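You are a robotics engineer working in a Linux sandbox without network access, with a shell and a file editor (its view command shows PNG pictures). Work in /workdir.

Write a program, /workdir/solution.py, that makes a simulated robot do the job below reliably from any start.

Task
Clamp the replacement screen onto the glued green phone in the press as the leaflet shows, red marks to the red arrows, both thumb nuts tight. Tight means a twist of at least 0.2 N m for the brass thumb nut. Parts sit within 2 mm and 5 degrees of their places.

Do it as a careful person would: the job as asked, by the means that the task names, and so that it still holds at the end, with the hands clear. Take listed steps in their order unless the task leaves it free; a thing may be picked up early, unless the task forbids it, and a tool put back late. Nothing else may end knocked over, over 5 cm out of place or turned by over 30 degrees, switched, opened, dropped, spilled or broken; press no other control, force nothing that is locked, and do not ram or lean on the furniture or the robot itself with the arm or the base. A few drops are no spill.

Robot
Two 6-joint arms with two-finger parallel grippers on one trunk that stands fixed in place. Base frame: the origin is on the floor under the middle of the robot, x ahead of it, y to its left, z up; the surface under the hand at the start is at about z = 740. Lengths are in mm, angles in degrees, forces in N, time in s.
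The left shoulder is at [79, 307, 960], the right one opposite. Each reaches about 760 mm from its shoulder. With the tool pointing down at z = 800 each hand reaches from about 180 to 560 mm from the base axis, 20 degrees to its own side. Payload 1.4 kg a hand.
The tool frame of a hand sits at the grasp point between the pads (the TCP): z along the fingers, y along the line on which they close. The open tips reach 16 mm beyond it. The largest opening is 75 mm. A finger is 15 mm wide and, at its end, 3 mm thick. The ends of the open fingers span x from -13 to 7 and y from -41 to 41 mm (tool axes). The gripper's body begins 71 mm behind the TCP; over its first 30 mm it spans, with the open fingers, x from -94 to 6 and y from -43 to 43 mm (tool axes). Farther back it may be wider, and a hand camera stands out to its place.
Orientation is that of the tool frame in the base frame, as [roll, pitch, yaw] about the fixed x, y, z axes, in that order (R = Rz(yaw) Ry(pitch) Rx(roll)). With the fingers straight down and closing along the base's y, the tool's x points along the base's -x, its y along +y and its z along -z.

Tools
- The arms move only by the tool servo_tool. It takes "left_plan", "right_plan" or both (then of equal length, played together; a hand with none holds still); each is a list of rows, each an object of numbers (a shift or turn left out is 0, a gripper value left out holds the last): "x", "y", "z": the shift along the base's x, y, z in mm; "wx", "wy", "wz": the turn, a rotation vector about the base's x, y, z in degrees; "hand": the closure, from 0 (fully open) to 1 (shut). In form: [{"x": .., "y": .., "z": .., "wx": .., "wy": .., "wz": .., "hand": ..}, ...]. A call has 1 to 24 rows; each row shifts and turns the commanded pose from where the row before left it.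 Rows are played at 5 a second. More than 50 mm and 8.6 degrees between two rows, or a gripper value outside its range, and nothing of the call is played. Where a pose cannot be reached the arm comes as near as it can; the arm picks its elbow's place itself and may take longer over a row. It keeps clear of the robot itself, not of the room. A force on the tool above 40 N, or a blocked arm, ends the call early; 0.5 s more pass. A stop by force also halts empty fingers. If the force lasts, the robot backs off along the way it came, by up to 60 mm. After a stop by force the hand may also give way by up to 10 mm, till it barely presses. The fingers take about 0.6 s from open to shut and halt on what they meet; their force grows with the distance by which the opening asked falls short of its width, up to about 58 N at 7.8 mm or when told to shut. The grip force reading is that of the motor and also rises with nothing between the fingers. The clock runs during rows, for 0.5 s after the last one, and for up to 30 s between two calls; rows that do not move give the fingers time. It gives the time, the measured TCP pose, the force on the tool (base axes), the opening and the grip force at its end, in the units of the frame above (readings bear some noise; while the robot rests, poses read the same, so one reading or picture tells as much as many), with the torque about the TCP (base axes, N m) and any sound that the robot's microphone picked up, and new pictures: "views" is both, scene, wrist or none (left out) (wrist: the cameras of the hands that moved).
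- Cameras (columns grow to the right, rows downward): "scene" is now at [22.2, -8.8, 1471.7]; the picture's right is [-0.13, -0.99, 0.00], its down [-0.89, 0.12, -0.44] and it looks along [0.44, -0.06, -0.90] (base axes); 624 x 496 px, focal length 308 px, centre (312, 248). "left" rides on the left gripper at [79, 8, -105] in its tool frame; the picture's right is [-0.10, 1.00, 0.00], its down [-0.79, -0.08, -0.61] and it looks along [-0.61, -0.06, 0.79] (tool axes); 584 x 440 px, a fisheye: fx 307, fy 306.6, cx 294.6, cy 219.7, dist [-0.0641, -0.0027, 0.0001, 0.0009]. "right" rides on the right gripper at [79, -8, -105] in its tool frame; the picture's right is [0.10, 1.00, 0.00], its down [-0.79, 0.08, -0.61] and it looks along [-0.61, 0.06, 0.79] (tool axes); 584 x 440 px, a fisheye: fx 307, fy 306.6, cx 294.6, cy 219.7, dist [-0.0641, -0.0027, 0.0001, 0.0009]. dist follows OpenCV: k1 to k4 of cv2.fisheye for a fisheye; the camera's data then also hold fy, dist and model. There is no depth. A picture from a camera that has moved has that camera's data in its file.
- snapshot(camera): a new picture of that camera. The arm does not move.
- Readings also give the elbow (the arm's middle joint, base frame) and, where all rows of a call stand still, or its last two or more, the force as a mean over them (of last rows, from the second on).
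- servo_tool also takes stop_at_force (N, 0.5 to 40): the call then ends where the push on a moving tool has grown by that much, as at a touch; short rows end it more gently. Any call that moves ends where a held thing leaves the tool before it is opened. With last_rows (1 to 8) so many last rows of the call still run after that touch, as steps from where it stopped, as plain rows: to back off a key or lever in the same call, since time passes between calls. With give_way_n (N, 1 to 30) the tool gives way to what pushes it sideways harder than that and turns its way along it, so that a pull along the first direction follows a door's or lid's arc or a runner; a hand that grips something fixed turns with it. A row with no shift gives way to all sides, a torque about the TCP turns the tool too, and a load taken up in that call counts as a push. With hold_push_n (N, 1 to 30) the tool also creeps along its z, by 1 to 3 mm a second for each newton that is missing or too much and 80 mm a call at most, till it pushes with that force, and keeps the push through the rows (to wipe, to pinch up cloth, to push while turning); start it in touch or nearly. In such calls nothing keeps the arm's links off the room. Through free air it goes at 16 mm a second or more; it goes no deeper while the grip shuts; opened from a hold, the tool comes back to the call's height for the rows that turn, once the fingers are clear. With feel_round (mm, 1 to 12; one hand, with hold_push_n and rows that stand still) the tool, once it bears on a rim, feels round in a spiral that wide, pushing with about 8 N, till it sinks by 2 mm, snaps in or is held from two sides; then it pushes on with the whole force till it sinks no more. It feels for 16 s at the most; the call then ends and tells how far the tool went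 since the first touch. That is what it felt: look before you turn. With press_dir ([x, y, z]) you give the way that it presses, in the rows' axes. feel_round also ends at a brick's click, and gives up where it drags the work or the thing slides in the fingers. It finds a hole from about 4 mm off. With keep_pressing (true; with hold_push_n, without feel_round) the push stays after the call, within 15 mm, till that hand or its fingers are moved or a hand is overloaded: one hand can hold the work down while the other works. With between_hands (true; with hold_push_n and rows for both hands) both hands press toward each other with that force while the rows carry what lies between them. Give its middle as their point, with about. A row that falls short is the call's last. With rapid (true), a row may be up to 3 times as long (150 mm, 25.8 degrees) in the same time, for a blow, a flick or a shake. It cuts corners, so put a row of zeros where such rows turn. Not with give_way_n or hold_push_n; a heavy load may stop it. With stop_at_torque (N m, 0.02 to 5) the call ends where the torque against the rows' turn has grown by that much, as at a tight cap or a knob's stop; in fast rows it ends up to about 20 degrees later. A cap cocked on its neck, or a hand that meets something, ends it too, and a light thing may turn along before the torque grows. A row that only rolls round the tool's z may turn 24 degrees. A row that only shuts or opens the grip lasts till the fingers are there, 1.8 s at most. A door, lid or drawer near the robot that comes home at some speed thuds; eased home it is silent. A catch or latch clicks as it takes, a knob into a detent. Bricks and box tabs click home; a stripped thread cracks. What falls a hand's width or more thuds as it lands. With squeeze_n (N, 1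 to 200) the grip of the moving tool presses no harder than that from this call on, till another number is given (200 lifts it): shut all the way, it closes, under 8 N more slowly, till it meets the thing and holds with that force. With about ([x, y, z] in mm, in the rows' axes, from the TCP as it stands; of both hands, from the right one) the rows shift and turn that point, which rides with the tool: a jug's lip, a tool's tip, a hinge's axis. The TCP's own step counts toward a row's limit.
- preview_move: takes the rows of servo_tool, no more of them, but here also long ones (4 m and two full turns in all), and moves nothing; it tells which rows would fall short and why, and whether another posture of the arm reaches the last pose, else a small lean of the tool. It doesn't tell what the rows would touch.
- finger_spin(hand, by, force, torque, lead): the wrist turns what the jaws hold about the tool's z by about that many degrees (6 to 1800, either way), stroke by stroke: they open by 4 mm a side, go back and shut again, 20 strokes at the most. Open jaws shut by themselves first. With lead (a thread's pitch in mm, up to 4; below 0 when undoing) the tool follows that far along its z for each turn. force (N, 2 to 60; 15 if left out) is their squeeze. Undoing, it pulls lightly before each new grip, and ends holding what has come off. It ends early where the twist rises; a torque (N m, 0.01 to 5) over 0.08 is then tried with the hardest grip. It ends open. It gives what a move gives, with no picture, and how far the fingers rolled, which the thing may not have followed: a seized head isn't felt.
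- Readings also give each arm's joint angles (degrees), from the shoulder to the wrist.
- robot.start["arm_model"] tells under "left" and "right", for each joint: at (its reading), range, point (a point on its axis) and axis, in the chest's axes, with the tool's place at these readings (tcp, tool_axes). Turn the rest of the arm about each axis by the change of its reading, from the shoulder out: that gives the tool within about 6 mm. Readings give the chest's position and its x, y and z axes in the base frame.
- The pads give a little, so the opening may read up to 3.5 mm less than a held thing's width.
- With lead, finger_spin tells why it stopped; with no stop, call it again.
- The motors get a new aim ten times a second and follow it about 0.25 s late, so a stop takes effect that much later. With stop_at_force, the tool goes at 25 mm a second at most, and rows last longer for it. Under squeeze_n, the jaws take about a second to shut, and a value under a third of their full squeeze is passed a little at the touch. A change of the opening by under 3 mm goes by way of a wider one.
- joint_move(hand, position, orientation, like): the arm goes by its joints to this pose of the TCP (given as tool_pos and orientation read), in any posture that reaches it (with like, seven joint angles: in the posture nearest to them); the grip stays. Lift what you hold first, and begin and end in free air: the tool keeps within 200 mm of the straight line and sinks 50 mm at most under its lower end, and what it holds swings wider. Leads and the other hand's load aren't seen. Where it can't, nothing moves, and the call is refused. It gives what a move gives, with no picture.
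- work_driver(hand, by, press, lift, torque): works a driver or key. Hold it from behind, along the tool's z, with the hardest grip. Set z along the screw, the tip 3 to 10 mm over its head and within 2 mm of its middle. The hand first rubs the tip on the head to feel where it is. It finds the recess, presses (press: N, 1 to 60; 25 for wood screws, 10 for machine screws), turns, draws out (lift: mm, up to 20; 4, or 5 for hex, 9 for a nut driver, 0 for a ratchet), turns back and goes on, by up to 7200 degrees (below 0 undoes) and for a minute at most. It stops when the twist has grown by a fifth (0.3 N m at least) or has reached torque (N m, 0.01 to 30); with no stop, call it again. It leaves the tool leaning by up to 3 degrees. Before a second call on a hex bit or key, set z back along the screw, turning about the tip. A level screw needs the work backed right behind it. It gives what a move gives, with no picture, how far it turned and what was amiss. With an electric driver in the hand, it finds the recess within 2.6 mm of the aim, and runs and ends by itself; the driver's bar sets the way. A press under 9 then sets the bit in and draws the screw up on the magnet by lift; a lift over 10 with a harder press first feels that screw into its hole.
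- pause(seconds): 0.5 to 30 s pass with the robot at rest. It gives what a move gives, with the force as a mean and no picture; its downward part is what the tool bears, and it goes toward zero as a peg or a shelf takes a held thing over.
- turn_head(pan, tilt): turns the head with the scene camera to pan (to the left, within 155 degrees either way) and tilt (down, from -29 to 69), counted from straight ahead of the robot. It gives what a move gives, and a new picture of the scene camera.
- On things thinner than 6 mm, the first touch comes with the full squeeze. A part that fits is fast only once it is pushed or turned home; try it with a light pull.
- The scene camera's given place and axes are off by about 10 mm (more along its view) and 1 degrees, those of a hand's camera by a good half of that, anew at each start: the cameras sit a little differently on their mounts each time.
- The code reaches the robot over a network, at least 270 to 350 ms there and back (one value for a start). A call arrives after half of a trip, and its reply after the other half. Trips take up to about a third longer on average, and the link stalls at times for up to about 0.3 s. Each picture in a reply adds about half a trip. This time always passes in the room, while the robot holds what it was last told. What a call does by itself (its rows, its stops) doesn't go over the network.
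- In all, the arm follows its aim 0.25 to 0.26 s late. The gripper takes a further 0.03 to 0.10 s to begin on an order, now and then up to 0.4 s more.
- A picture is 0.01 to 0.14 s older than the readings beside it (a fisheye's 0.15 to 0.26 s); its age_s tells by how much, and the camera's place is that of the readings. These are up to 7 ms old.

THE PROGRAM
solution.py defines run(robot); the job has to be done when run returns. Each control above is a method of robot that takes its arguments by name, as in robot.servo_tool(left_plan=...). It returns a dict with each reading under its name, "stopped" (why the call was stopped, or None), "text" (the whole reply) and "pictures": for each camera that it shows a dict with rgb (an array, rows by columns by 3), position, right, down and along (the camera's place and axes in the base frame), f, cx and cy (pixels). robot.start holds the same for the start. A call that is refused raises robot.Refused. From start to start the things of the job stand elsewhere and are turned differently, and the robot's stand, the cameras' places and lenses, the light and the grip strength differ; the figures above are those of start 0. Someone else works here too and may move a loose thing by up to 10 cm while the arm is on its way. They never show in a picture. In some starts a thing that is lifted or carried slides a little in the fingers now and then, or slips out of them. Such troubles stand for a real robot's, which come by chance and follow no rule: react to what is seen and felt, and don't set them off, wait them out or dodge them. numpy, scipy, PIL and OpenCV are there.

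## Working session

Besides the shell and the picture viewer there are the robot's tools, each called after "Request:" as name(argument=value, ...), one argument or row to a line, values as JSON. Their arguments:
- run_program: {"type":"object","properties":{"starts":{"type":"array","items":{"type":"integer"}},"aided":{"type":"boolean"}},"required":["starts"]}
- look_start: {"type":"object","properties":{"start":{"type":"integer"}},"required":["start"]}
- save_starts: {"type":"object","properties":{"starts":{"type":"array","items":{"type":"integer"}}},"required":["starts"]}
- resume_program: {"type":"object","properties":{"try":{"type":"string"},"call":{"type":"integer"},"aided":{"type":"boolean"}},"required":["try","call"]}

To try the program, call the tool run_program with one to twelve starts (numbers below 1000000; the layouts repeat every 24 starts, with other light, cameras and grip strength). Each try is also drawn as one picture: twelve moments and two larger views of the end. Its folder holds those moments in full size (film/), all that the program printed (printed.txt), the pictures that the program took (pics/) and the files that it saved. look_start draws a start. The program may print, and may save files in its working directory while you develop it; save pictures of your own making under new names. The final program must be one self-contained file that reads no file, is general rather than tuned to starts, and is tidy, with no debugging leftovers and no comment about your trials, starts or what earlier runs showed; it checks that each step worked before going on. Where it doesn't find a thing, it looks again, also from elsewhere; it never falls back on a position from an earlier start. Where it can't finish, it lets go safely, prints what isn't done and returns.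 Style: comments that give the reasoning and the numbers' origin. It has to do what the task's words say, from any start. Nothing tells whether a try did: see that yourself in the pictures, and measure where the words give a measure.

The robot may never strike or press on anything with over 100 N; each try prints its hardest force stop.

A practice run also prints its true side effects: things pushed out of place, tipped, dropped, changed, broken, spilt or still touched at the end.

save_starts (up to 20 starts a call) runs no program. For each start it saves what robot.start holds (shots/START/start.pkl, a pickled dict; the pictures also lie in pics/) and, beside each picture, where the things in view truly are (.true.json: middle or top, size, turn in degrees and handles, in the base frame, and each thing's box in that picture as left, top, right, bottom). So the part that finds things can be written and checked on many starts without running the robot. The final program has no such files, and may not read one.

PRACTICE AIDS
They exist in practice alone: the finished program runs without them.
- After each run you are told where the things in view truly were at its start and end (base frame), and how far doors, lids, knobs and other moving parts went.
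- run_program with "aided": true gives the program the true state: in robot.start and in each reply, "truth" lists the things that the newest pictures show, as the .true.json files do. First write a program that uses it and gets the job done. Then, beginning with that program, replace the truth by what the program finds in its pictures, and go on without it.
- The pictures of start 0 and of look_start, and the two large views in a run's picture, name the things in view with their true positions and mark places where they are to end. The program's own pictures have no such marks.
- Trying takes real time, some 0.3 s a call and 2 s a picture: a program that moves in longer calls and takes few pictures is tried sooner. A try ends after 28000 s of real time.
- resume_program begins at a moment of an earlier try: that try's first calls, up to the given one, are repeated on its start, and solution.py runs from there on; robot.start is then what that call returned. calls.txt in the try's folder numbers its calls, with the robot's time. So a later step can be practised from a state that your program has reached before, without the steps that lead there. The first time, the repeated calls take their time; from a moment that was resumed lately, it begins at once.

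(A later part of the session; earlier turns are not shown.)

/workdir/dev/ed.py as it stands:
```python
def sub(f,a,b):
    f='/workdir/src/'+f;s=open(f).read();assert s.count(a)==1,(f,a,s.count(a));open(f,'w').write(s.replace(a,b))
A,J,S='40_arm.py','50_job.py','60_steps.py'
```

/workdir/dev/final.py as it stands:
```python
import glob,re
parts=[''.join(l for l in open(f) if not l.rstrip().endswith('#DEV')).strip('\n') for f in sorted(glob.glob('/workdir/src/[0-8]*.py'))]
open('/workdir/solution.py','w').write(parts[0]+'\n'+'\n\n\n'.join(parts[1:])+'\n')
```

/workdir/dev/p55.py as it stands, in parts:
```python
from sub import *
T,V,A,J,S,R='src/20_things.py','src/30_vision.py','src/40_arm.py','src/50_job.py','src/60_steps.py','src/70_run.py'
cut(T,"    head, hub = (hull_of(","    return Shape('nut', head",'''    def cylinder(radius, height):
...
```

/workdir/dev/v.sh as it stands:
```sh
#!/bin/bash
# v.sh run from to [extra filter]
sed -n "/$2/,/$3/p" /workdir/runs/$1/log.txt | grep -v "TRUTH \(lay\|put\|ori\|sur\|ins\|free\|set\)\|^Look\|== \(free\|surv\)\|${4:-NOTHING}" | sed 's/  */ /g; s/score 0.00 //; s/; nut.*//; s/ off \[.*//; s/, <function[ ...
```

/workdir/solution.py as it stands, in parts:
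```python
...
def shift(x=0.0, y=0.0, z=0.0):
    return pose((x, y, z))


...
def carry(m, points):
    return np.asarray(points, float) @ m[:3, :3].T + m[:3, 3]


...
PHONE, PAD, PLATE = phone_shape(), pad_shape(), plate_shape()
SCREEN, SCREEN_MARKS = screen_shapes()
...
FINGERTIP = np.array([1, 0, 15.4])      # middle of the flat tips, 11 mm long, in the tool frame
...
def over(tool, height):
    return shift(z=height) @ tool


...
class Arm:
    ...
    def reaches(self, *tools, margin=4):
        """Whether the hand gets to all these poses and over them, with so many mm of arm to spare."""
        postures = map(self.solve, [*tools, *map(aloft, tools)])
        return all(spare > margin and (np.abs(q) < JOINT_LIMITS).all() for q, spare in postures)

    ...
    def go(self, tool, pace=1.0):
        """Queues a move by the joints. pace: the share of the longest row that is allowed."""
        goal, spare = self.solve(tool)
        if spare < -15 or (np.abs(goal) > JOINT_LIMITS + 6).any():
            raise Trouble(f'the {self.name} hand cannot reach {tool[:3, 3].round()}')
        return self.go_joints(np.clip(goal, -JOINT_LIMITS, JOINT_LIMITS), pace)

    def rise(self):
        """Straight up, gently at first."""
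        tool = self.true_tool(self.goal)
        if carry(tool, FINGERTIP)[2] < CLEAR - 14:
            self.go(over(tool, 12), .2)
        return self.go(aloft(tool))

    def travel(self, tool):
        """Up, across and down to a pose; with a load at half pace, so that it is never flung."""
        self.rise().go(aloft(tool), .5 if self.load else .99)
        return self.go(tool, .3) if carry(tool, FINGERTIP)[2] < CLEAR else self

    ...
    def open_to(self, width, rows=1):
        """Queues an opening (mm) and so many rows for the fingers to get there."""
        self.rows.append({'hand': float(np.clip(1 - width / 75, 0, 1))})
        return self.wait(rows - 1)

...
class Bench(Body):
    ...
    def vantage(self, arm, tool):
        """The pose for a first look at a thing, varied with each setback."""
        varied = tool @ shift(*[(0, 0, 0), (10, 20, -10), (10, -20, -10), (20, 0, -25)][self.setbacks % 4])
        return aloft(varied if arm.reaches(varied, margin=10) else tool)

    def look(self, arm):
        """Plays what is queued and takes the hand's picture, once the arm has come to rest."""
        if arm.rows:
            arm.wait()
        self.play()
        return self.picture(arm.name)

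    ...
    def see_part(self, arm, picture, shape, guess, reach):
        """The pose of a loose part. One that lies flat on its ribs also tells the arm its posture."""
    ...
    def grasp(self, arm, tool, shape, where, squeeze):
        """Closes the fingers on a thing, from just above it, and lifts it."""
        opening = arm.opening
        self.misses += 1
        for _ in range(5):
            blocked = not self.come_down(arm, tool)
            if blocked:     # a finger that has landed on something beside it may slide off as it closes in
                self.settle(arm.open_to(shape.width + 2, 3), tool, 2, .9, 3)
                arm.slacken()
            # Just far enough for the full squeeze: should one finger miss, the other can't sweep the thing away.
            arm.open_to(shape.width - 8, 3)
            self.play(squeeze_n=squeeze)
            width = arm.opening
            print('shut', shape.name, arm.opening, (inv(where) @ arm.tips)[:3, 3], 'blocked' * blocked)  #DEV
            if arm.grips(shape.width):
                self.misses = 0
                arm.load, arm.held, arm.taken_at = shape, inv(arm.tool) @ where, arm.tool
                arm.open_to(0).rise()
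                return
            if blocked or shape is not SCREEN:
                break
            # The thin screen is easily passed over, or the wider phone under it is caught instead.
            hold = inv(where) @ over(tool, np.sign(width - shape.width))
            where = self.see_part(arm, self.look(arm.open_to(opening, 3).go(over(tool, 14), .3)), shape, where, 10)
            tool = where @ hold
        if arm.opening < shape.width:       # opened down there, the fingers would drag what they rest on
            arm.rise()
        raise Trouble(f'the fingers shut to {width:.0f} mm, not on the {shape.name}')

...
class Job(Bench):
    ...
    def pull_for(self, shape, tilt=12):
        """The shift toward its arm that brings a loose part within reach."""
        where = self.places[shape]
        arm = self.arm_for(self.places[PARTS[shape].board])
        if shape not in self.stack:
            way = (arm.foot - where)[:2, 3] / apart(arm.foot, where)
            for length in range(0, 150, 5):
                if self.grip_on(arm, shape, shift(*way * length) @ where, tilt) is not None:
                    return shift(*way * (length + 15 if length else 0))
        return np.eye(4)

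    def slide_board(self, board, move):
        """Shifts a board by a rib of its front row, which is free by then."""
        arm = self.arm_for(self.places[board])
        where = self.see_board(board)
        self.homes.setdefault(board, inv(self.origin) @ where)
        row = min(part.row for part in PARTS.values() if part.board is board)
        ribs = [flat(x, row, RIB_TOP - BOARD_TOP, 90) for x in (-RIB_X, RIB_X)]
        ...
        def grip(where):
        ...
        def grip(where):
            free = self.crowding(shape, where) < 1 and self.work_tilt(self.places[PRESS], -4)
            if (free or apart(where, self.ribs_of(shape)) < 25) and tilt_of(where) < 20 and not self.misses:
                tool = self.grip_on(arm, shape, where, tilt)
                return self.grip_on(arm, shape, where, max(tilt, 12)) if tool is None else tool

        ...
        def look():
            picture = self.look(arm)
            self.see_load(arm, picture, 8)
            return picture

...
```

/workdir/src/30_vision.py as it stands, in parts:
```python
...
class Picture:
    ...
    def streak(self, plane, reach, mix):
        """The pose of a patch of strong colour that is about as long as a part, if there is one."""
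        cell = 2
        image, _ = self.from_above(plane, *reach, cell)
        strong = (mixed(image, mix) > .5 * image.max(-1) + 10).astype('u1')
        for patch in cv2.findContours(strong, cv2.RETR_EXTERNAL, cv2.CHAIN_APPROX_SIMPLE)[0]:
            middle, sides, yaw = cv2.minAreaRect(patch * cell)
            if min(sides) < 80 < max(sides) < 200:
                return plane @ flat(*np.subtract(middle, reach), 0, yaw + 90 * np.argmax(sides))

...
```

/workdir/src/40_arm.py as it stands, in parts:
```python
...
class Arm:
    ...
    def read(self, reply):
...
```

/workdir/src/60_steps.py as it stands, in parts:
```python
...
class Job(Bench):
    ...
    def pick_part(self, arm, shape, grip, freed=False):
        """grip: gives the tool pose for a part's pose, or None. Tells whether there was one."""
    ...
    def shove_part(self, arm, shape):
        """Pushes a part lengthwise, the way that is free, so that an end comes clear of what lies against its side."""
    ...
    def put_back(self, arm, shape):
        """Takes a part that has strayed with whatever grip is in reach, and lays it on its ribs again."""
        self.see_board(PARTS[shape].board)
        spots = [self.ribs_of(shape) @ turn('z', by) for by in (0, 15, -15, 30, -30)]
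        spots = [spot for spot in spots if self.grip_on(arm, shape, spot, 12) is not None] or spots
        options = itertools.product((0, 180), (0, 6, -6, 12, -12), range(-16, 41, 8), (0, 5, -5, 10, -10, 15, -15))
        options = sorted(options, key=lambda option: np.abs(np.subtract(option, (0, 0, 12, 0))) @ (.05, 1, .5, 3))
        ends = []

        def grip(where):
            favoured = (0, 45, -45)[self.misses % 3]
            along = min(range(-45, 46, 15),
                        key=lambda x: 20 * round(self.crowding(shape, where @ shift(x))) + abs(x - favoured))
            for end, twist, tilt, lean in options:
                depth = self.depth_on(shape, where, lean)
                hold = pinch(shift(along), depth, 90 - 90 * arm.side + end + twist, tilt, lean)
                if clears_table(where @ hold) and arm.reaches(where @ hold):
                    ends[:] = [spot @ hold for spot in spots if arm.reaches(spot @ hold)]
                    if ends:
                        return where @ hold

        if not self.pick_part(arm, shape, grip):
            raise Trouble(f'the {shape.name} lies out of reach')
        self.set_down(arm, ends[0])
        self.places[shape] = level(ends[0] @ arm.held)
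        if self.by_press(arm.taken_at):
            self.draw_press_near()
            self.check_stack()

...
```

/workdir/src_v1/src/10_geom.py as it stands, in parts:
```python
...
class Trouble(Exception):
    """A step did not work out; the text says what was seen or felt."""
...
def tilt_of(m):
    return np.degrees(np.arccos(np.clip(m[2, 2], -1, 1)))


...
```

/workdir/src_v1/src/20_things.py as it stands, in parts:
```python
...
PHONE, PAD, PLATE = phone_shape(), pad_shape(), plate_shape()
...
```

View /workdir/view/t.png

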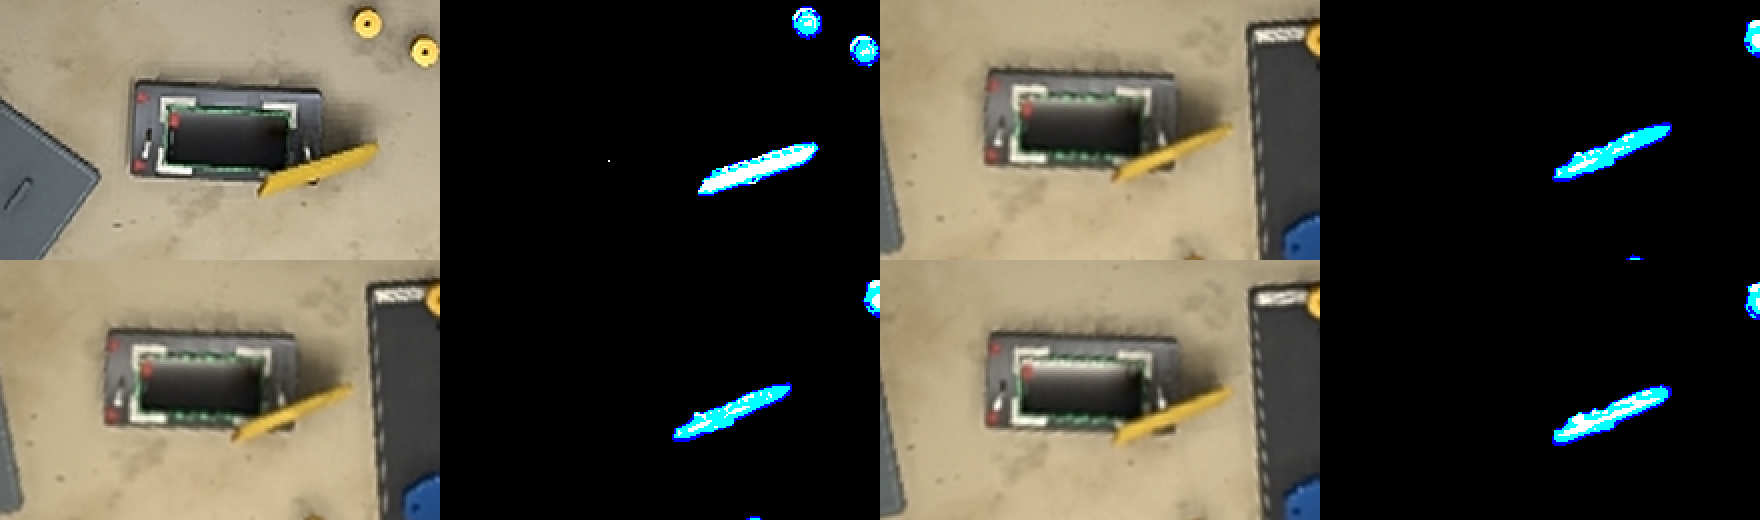

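```bash
cd /workdir && python - <<'E'
exec(open('dev/ed.py').read())
sub('30_vision.py','> .5 * image.max(-1) + 10','> .36 * image.max(-1) + 10')
sub(S,'''        if not self.pick_part(arm, shape, grip):
            raise Trouble(f'the {shape.name} lies out of reach')
''','''        if not self.pick_part(arm, shape, grip):
            if tilt_of(self.places[shape]) > 20:
                self.shove_part(arm, shape)
            raise Trouble(f'there was no grip on the {shape.name}')
''')
E
cat dev/e32.py; ls runs/071_start118/s*.pkl runs/071_start136/s*.pkl; sed -e "s/_DROPS={.*};/_DROPS={'phone':0,'screen':0,'pad':0,'plate':0};/" dev/e34.py > dev/e36.py; cat >> dev/e36.py <<'E'
_lay=Job.lay
def _l(self,shape):
    if shape is PLATE: raise Done
    _lay(self,shape)
Job.lay=_l
E
bash dev/build.sh runs/071_start118/s194.pkl e36
```

```text
_i=Job.__init__
def _init(self,r):
    _i(self,r);self.places[PRESS]=flat(457,-22,PRESS_TOP,-87);self.retake_aims()
    self.stack={s:shift(z=PARTS[s].top) for s in (PHONE,SCREEN,PAD)};self.misses=MISSES;self.setbacks=6
    self.places[GREY_BOARD]=shift(546,251);self.places[BLACK_BOARD]=shift(485,-396)
    for s in self.stack: self.places[s]=shift(500)
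Job.__init__=_init
class Done(Exception): pass
def _stop(self,side): raise Done
Job.put_nut_on=_stop
MISSES=0
_run=run
_work=Job.work
def _w(self):
    import traceback,sys
    if 'STATE' in globals() and not self.tuned: restore(self,STATE)
    try: _work(self)
    except Trouble as t: print('TROUBLE call',_N[0],t,'|',' '.join(f.name for f in traceback.extract_tb(sys.exc_info()[2]) if len(f.name)>2));_TR.append(str(t));self.setbacks+=25*(_TR.count(str(t))>=3);raise
Job.work=_w;_TR=[]
def run(robot):
    def body(r):
        _run(r);r.snapshot(camera='scene');print('END',r.last['clock'],'calls',_N[0])
    logged(body)(robot)
    print(_TR,[l for l in open('log.txt') if l.startswith(('The screen is','Not done','END'))])
runs/071_start118/s110.pkl
runs/071_start118/s115.pkl
runs/071_start118/s179.pkl
runs/071_start118/s194.pkl
runs/071_start118/s199.pkl
runs/071_start118/s206.pkl
runs/071_start118/s211.pkl
runs/071_start118/s216.pkl
runs/071_start118/s221.pkl
runs/071_start118/s228.pkl
runs/071_start118/s233.pkl
runs/071_start118/s240.pkl
runs/071_start118/s43.pkl
runs/071_start118/s48.pkl
runs/071_start118/s7.pkl
runs/071_start118/s97.pkl
runs/071_start136/s110.pkl
runs/071_start136/s115.pkl
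runs/071_start136/s235.pkl
runs/071_start136/s249.pkl
runs/071_start136/s254.pkl
runs/071_start136/s261.pkl
runs/071_start136/s266.pkl
runs/071_start136/s298.pkl
runs/071_start136/s304.pkl
runs/071_start136/s311.pkl
runs/071_start136/s316.pkl
runs/071_start136/s323.pkl
runs/071_start136/s328.pkl
runs/071_start136/s364.pkl
runs/071_start136/s370.pkl
runs/071_start136/s377.pkl
runs/071_start136/s40.pkl
runs/071_start136/s45.pkl
runs/071_start136/s7.pkl
runs/071_start136/s79.pkl
```

Request:
resume_program(
  try="071_start118",
  call=194,
  aided=true,
)

```text
start 118: the program ran to its end; ended at 646 s after 121 calls; force stops 0; side effects: none; picture: runs/072_start118/film.png
truly, at the start (base frame, mm): glued green phone middle [508.0, 224.0, 757.0], turned -54.0 degrees; replacement screen middle [586.0, 280.0, 754.0], turned -54.0 degrees; yellow rubber pad middle [481.0, -397.0, 756.0], turned -76.0 degrees; blue pressure plate middle [566.0, -375.0, 757.0], turned -76.0 degrees; brass thumb nut middle [351.0, -155.0, 747.0], turned 156.0 degrees; brass thumb nut middle [380.0, -214.0, 747.0], turned 150.0 degrees; black press board middle [485.0, -396.0, 747.0], turned -76.0 degrees; grey screen board middle [546.0, 251.0, 746.0], turned -54.0 degrees
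truly, at the end (base frame, mm): glued green phone middle [465.0, -14.0, 758.0], turned -87.0 degrees; replacement screen middle [464.0, -14.0, 760.0], turned -87.0 degrees; yellow rubber pad middle [464.0, -15.0, 765.0], turned -88.0 degrees; blue pressure plate middle [565.0, -375.0, 757.0], turned -76.0 degrees; brass thumb nut middle [351.0, -155.0, 747.0], turned 156.0 degrees; brass thumb nut middle [380.0, -214.0, 747.0], turned 150.0 degrees; screen press base middle [464.0, -14.0, 765.0], turned -87.0 degrees; grey screen board middle [545.0, 251.0, 746.0], turned -54.0 degrees; press leaflet middle [820.0, -149.0, 873.0], turned -80.0 degrees; black press board middle [483.0, -395.0, 747.0], turned -76.0 degrees
FAIL Done()
['the fingers shut to 46 mm, not on the pad'] []
```

```bash
cd /workdir && bash dev/v.sh 072_start118 "== orient" "END" "press share\|nudge\|TRUTH \(place\)\|misfit" | grep -v "press share" | sed 's/phone.*; pad/pad/' | head -60; grep -h "^eased" runs/071*/log.txt | tr -d '[]' | awk '{print int($4+100.5)-100}' | sort -n | uniq -c
```

```text
== orient [] call 6 t 393.7
score pad 0.47 [ 243.95 -580.09]
score plate 0.97 [ 585.82 -368.02]
== lay ['pad'] call 10 t 406.1
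== put_back ['right', 'pad'] call 13 t 415.2
 see#15 r black board share 1.00 hits 114 at [ 490.34 -390.37 745.81 -0.04 0.05 -75.83] vs guess [ 6.13 -7.98 -0.19 -0.06 0.01 -0.83]
== pick_part ['right', 'pad'.grip at 0x7f8dd8ff6980>] call 15 t 420.5
 see#17 r pad share 0.82 hits 90 at [492.42 -83.04 735.32 17.4 9.08 -95.54] vs guess [ -8.66 -15.94 -23.68 2.66 17.23 10.88]
 see#19 r pad share 0.97 hits 78 at [496.69 -94.58 779.49 -19.23 47.42 -83.56] vs guess [ -2.22 8.88 44.93 -48.36 -0.07 -0.03]
 see#21 r pad share 0.89 hits 76 at [495.65 -98.14 780.24 -18.85 48.15 -83.72] vs guess [ 3.27 -1.72 0.8 -0.17 0.74 -0.02]
 settle in 3 calls, to call 24 [ 0.1 -0.9 0.72 -0.25 -0.16 -0.29]
eased [-0.17 -0.67 0.87]
shut pad 45.9 [-1.95 -3.24 -4.59] 
 TRUTH pick_part pad 484,-105,776 -104 t48; plate 566,-375,757 -76 t0
TROUBLE call 26 the fingers shut to 46 mm, not on the pad | work lay put_back pick_part grasp
== orient [] call 28 t 462.3
score pad 0.49 [ 243.79 -569.06]
score plate 0.96 [ 588.31 -372.84]
== lay ['pad'] call 32 t 474.2
== put_back ['right', 'pad'] call 35 t 483.5
 see#37 r black board share 1.00 hits 116 at [ 493.11 -393.98 746.15 -0.04 -0.25 -75.82] vs guess [ 5.59 -6.79 0.15 0.11 -0.21 -0.82]
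== pick_part ['right', 'pad'.grip at 0x7f8ded793c40>] call 37 t 488.6
 see#39 r pad share 0.94 hits 103 at [ 497.17 -100.41 777.98 -17.36 50. -91.86] vs guess [ 4.62 -8.08 18.98 -45.92 10.78 16.33]
 see#41 r pad share 0.89 hits 80 at [ 496.02 -102.03 778.7 -16.68 49.91 -92.39] vs guess [ 1.58 -1.35 0.35 0.55 0.49 -0.2 ]
 see#43 r pad share 0.95 hits 104 at [ 495.64 -101.34 779.06 -17.41 49.96 -91.97] vs guess [-0.65 -0.52 -0.24 -0.53 -0.51 0.08]
 settle in 5 calls, to call 48 [-0.67 0.39 -1.77 0.21 0.27 -0.16]
 settle in 3 calls, to call 51 [-0.43 0.33 -0.65 -0.47 0.27 0.22]
eased [0.94 0.81 0.43]
shut pad 55.3 [29.35 0.14 -3.86] 
 TRUTH pick_part pad 485,-104,775 -109 t47; plate 566,-375,757 -76 t0
== set_down ['right', [485.0, -432.0, 767.0]] call 53 t 529.2
 settle in 5 calls, to call 58 [ 0.62 -0.07 2.75 0.23 -1.16 -0.28]
== inspect ['left', 'screen'] call 62 t 552.6
 see#65 l screen's mark share 1.00 hits 56 at [474.54 -9.7 762.24 -0.24 -0.04 -86.97] vs guess [-0.08 0.29 -0.05 0.01 -0.08 0.49]
RESULT screen [-0.08 0.29 -0.05 0.01 -0.08 0.49]
== pick_part ['right', 'pad'.grip at 0x7f8ded793c40>] call 68 t 567.4
 see#71 r pad share 1.00 hits 84 at [ 491.27 -393.11 758.82 -0.7 -0.97 -94.95] vs guess [-2.56 2.18 1.46 0.18 -1.05 -4.23]
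 see#73 r pad share 0.99 hits 107 at [ 492.06 -393. 759.59 -0.14 -0.48 -94.92] vs guess [ 1.47 0.87 0.59 0.23 -0.38 -0.06]
 settle in 3 calls, to call 76 [-1.08 -0.12 -0.87 -0.32 0.55 0.04]
eased [-0.67 -0.44 -0.22]
shut pad 53.6 [ 0.65 -0.51 -4.06] 
 TRUTH pick_part pad 482,-397,756 -95 t0; plate 565,-375,757 -76 t0
== place_part ['right', 'pad'] call 78 t 587.5
 see#81 r pad share 0.96 hits 84 at [412.8 -23.61 820.97 -1.05 1.16 -87.7 ] vs guess [ 0.79 -0. 0.79 -1.03 0.28 0.25]
 see#83 r pad share 0.97 hits 85 at [476.97 -7.14 783.15 1.6 -0.62 -87.46] vs guess [-0.12 0.02 -0.05 0.49 -0.12 -0.1 ]
 see#85 r pad share 0.99 hits 87 at [475.68 -10.13 769.92 0.51 -0.96 -87.4 ] vs guess [-0. -0.03 -0.21 0.56 -0.45 -0.04]
 see#87 r pad share 0.99 hits 87 at [474.09 -12.29 770.46 0.39 -0.35 -87.86] vs guess [ 0.05 -0.07 0.09 -0.22 -0.02 0.09]
 see#89 r pad share 0.95 hits 83 at [477. -9.33 776.38 1.82 -0.81 -87.97] vs guess [ 0.08 -0.02 -0.01 0.5 -0.07 -0.11]
 see#91 r pad share 0.89 hits 78 at [475.73 -8.07 775.26 1.93 -0.26 -87.48] vs guess [ 0.03 -0.07 0.15 0.15 0.08 0.05]
 see#93 r pad share 0.96 hits 84 at [475.64 -8.86 773.66 0.57 -0.17 -87.51] vs guess [-0.08 -0. -0.25 -0.61 -0.06 -0.01]
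 see#95 r pad share 0.94 hits 82 at [474.31 -9.93 772.24 -0.09 -0.16 -87.52] vs guess [ 0.02 -0.08 0.08 0.07 0.02 0.03]
 see#97 r pad share 0.95 hits 83 at [475.4 -9.1 772.66 0.18 -0.43 -87.44] vs guess [ 0.01 -0.07 0.04 0.03 -0.02 0.02]
 see#99 r pad share 0.96 hits 84 at [472.88 -10.71 769.87 -0.56 -0.18 -87.41] vs guess [-0.06 -0.08 -0.03 -0.06 -0.03 -0.01]
lowered [ 0.94 -0.72 2.49 -0.2 -0.49 0.07] 3.0723437913331004 [-2. -1.9 -0.2]
 see#101 r pad share 1.00 hits 88 at [473.54 -11.41 769.22 -0.13 0.2 -87.8 ] vs guess [ 0.04 -0.07 0.04 -0.02 -0.02 0.01]
 see#103 r pad share 0.95 hits 83 at [474.27 -9.9 773.57 0.49 0.17 -87.88] vs guess [-0.03 -0.07 -0.08 -0.08 0.05 -0.02]
 see#105 r pad share 0.98 hits 85 at [478.2 -7.93 777.74 2.11 -0.08 -87.99] vs guess [-0.05 -0. 0.2 0.36 0.3 -0.1 ]
 see#107 r pad share 0.96 hits 83 at [477.09 -7.94 777.27 1.62 -0.12 -87.76] vs guess [ 0.02 -0.01 -0.05 0.05 -0.1 0.02]
 see#109 r pad share 0.98 hits 86 at [471.99 -10.93 769.59 -0.53 0.16 -87.49] vs guess [ 0.06 -0.08 -0.07 -0.32 -0.3 0.12]
 see#111 r pad share 0.93 hits 82 at [474.59 -10.99 771.27 0.07 0.1 -87.49] vs guess [-0.02 -0.08 -0.08 0.09 0.03 -0.03]
      3 -3
      4 -2
     26 -1
     90 0
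     65 1
     17 2
      2 4
```

```bash
cd /workdir && python dev/final.py; python dev/lint.py; awk 'length>120' solution.py; python -m pyflakes solution.py; diff final_v1.py solution.py | grep '^>' | cut -c3- | head -220; grep -n "print(" solution.py
```

```text
unused arg nudge self
unused arg park self
unused arg propped_up self
unused arg let_go self
unused arg reach_out self
unused arg holding_nut_at self
unused globals ['run']
unknown attrs set()
    def streak(self, plane, reach, mix):
        """The pose of a patch of strong colour that is about as long as a part, if there is one."""
        cell = 2
        image, _ = self.from_above(plane, *reach, cell)
        strong = (mixed(image, mix) > .36 * image.max(-1) + 10).astype('u1')
        for patch in cv2.findContours(strong, cv2.RETR_EXTERNAL, cv2.CHAIN_APPROX_SIMPLE)[0]:
            middle, sides, yaw = cv2.minAreaRect(patch * cell)
            if min(sides) < 80 < max(sides) < 200:
                return plane @ flat(*np.subtract(middle, reach), 0, yaw + 90 * np.argmax(sides))

    middle = place @ shift(z=5.5 * np.sin(np.radians(abs(tilt))) - depth)
def clears_table(tool):
    """Whether a slanted hand's camera, knuckles and body stay over the boards and the press's base."""
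    corners = [(x, side * y, z) for x, y, z in ((100, 25, -95), (0, 63, -67), (-94, 50, -66)) for side in (-1, 1)]
    return carry(tool, corners)[:, 2].min() > PRESS_TOP + 10


         SCREEN: Part(GREY_BOARD, 50, 7.5, 0, 5.5, 8.7, 20),
    def by_press(self, place):
        """Whether a part that lies there may touch the press: the longest is 175 mm long."""
        return outside(hull_of(PRESS.at(self.places[PRESS])), place) < 90

            if shape in (PAD, PLATE) and score < .7:        # propped on a stud, it may show only its edge
                streak = picture.streak(inv(camera) @ self.places[PRESS], (220, 130), shape.mix[0])
                if streak is not None and apart(camera @ streak, camera @ seen) > 50:
                    score, seen = 1, streak
        def search(*scales, yaws=yaws):
        def best(starts, passes):
            return max(fits(starts, passes), key=lambda fit: fit.hits)

        fit = best(starts, [(5, 4, 3, 2, 2)] + [(10, 7, 5, 4, 3, 2, 2)] * wide)
        lost = wide and stray is FREE and shape in PARTS
        if lost and fit.share < .85:        # a lamp's mirror image, or another thing's edge, may have misled the search
            fit = best([fit.seen] + [search(1, yaws=[yaw]) for yaw in yaws], [(5, 4, 3, 2, 2)])
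        if lost and fit.share < .9 and self.by_press(guess):
            steep = best(self.propped_up(arm, picture, shape, guess), [(7, 5, 4, 3, 2, 2)])
            starts = [steep.seen @ shift(y=y) @ turn('x', roll) for y in (0, -2, 2) for roll in (0, -6, 6)]
            steep = best(starts, [(3, 2, 2)])
            fit = steep if steep.hits > 1.05 * fit.hits else fit
        # Metal shows poorly, and the plate, in its place or fallen, hides much of the press.
        least = .35 if shape.name == PRESS.name and fit.hits > 60 else .4 if metal or PLATE in self.stack else .55
        if fit.share < least or fit.hits < min(.15 * len(shape.points), 20):
    def propped_up(self, arm, picture, shape, guess):
        """The likeliest poses, in the camera's frame, of a part that leans on a stud or on the press."""
        hits = []
        for pitch, roll in itertools.product(range(-40, 41, 20), range(-60, 61, 20)):
            lie = level(guess, 0) @ turn('y', pitch) @ turn('x', roll)
            plane = inv(arm.camera) @ over(lie, TABLE - shape.at(lie)[:, 2].min())
            if inv(plane)[2, 3] > 20:       # else its face is turned away
                hits.append(picture.search(shape, plane, (55, 55), range(-36, 37, 6), 2.5, (1, 1.08), arm.covers()))
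        return [seen for _, seen in sorted(hits, key=lambda hit: hit[0])[-8:]]

    def come_down(self, arm, tool):
        """Lowers the open hand to a pose and eases its aim there. Tells whether it has got that far."""
        for attempt in range(4):
            if attempt:
                arm.go(over(tool, 10))
            if not self.settle(arm.go(tool, .15).wait(), tool, 2, .9, 12):
                return False
            arm.slacken().wait()
            self.play()
            if -2 < (arm.tool - tool)[2, 3] < 1.4:      # a stretched arm may jump by 4 mm as it is eased
                break
        return True

        for _ in range(5):
            blocked = not self.come_down(arm, tool)
                arm.slacken()
            # Just far enough for the full squeeze: should one finger miss, the other can't sweep the thing away.
            arm.open_to(shape.width - 8, 3)
            self.play(squeeze_n=squeeze)
                arm.open_to(0).rise()
            hold = inv(where) @ over(tool, np.sign(width - shape.width))
            where = self.see_part(arm, self.look(arm.open_to(opening, 3).go(over(tool, 14), .3)), shape, where, 10)
            tool = where @ hold
        if arm.opening < shape.width:       # opened down there, the fingers would drag what they rest on
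            arm.rise()
    def poke(self, arm, *places):
        """Sets the shut fingertips at one place, for a push to another. Gives the tool's pose there."""
        return end
    def depth_on(self, shape, where, lean):
        """How far the middle between the fingertips goes down a part, so that a raised finger too gets hold."""
        depth = PARTS[shape].depth
        if self.ground(where) > PRESS_TOP:      # they have to stay over the phone, which is wider than these
            depth = {SCREEN: 2.7, PAD: 3.5}.get(shape, depth)
        return depth + max(0, shape.width / 2 * abs(np.tan(np.radians(lean))) - .7)
            tool = pinch(where, self.depth_on(shape, where, lean), 90 - 90 * arm.side + twist, tilt, lean)
    def drag(self, arms, move, opening=45):
        """Shifts what these hands grip or push, and leaves it with that opening. Gives the shift that was made."""
            arm.slacken().open_to(opening, 3).rise()
NEAREST = 370       # the least x of the press's middle, which keeps all of it on the table
        for x, y in itertools.product(np.arange(max(nearest + 15, NEAREST), 500, 10), range(-100, 101, 10)):
    def pick_part(self, arm, shape, grip, freed=False):
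        for above, reach in ((60, 45), (50, 20), (14, 10), (0, 0)):
            if reach > 20:      # from over its middle all of it is in view
                middle = shift(*(where[:3, 3] - carry(tool, FINGERTIP))[:2], above) @ tool
                arm.travel(self.vantage(arm, middle if arm.reaches(middle, margin=0) else over(tool, above)))
            elif reach == 10 or reach and tilt_of(where) > 15:      # what lies aslant gets one more look, square on
                arm.go(over(tool, above), .5)
            else:
                continue
            self.places[shape] = where = self.see_part(arm, self.look(arm), shape, where, reach)
        if not freed and self.make_way(shape, where, tool):
            self.make_room(arm)
            return self.pick_part(arm, shape, grip, True)
        # Off its ribs, there may be no room beside it for wide open fingers.
        if fallen or self.misses % 4 and apart(where, self.ribs_of(shape)) > 25:
    def make_way(self, shape, where, tool):
        """Tells whether the press left no room for a finger beside a fallen part; if so, it has been slid away."""
        press, along = self.places[PRESS], carry(inv(where) @ tool, FINGERTIP)[0]
        if any(outside(hull_of(shape.at(where)), self.stud(arm)) < 10 for arm in self.arms):
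            return False        # the studs are needed as handles
        for side in (-1, 1):
            finger = where @ shift(along, side * (shape.width / 2 + 10))
            goal = shift(*level(where)[:2, 1] * side * 35) @ press
            if self.ground(where) < PRESS_TOP <= self.ground(finger) and goal[0, 3] > NEAREST:
                self.clear_way(PRESS.at(press), PRESS.at(goal))
                self.slide_press(goal)
                return True
        return False

        places = [shift(*carry(where, (way * (x - end), 0, -min(shape.height, 6)))) for x in (-16, 35)]
        self.drag([arm], shift(*(self.poke(arm, *places) - arm.tool)[:2, 3]), 0)
        options = itertools.product((0, 180), (0, 6, -6, 12, -12), range(-16, 41, 8), (0, 5, -5, 10, -10, 15, -15))
            for end, twist, tilt, lean in options:
                depth = self.depth_on(shape, where, lean)
                if clears_table(where @ hold) and arm.reaches(where @ hold):
            if tilt_of(self.places[shape]) > 20:
                self.shove_part(arm, shape)
            raise Trouble(f'there was no grip on the {shape.name}')
        if self.by_press(arm.taken_at):
            self.draw_press_near()
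            self.check_stack()
        seated = apart(off, np.eye(4)) < limit and off[2, 3] < 2.5 and max(tilt_of(off), abs(yaw_of(off))) < 5
        if seated and fit.share > .7:       # the parts are equally wide, so the long edges alone prove nothing
    def check_stack(self):
        """A part that has fallen, or the hand that went after it, may have knocked the topmost one aside."""
        for top in list(self.stack)[-1:]:
            if not self.is_seated(top):
                self.misses = 0
                raise Trouble(f'the {top.name} has been shifted')

        area = hull_of(shape.at(self.places[shape]))
        on_press, on_stack = (cv2.intersectConvexConvex(area, hull_of(under.at(press)))[0] for under in (PRESS, PHONE))
        if not on_stack and (self.misses and on_press or self.setbacks and shape is PLATE):
            self.check_stack()
        if on_press and self.stack:
            self.put_back(self.laying(shape)[0], shape)
            free = self.crowding(shape, where) < 1 and self.work_tilt(self.places[PRESS], -4)
            if (free or apart(where, self.ribs_of(shape)) < 25) and tilt_of(where) < 20 and not self.misses:
            arm, tilt = self.laying(shape)
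        end = self.poke(arm, *[shift(*carry(arm.camera @ seen @ turn('z', yaw), (x, 0, 5))) for x in (-24, 10)])
        arm.go(end, .08).rise()
        self.play()
1850:            print('The screen is clamped onto the phone and both nuts are tight.')
1853:            print(f'Looking again, since {trouble}.')
1858:        print(f'The hands may not be clear, since {trouble}.')
1859:    print(f"Not done: {'; '.join(job.undone())}.")
python3.13: No module named pyflakes
```

```bash
cd /workdir && python - <<'E'
exec(open('dev/ed.py').read())
sub(J,'''            if blocked or shape is not SCREEN:
                break
''','''            if width < shape.width:     # opened down there, the fingers would drag what they rest on
                arm.go(over(tool, 14), .3)
            if blocked or shape is not SCREEN:
                break
''')
sub(J,'''        if arm.opening < shape.width:       # opened down there, the fingers would drag what they rest on
            arm.rise()
''','')
sub(S,'''        where = self.places[shape]
        arm.open_to(75)
        for above, reach in ((60, 45), (50, 20), (14, 10), (0, 0)):
            tool = grip(where)
            if tool is None:
                return False
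            if reach > 20:      # from over its middle all of it is in view
                middle = shift(*(where[:3, 3] - carry(tool, FINGERTIP))[:2], above) @ tool
                arm.travel(self.vantage(arm, middle if arm.reaches(middle, margin=0) else over(tool, above)))
            elif reach == 10 or reach and tilt_of(where) > 15:      # what lies aslant gets one more look, square on
                arm.go(over(tool, above), .5)
            else:
                continue
            self.places[shape] = where = self.see_part(arm, self.look(arm), shape, where, reach)
        if not freed''','''        def look(reach):
            self.places[shape] = self.see_part(arm, self.look(arm), shape, self.places[shape], reach)
            return grip(self.places[shape])

        tool = grip(self.places[shape])
        if tool is not None:        # from over its middle all of it is in view
            middle = shift(*(self.places[shape][:3, 3] - carry(tool, FINGERTIP))[:2], 60) @ tool
            arm.open_to(75).travel(self.vantage(arm, middle if arm.reaches(middle, margin=0) else over(tool, 60)))
            tool = look(45)
        if tool is not None and tilt_of(self.places[shape]) > 15:       # what lies aslant gets a look square on
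            arm.go(over(tool, 50), .5)
            tool = look(20)
        if tool is not None:
            arm.go(over(tool, 14), .5)
            tool = look(10)
        if tool is None:
            return False
        where = self.places[shape]
        if not freed''')
sub(J,'''            if shape in (PAD, PLATE) and score < .7:        # propped on a stud, it may show only its edge
''','''            # Lying flat these two score over 0.9; propped on a stud, they may show no more than an edge.
            if shape in (PAD, PLATE) and score < .7:
''')
sub('30_vision.py','''+ 10).astype('u1')
        for patch''','''+ 10).astype('u1')       # the table stays under 0.3
        for patch''')
E
python dev/final.py; python dev/lint.py; awk 'length>120' solution.py; cp solution.py final_v2.py; rm -rf src_v11; cp -r src src_v11
```

```text
unused arg nudge self
unused arg park self
unused arg propped_up self
unused arg let_go self
unused arg reach_out self
unused arg holding_nut_at self
unused globals ['run']
unknown attrs set()
```

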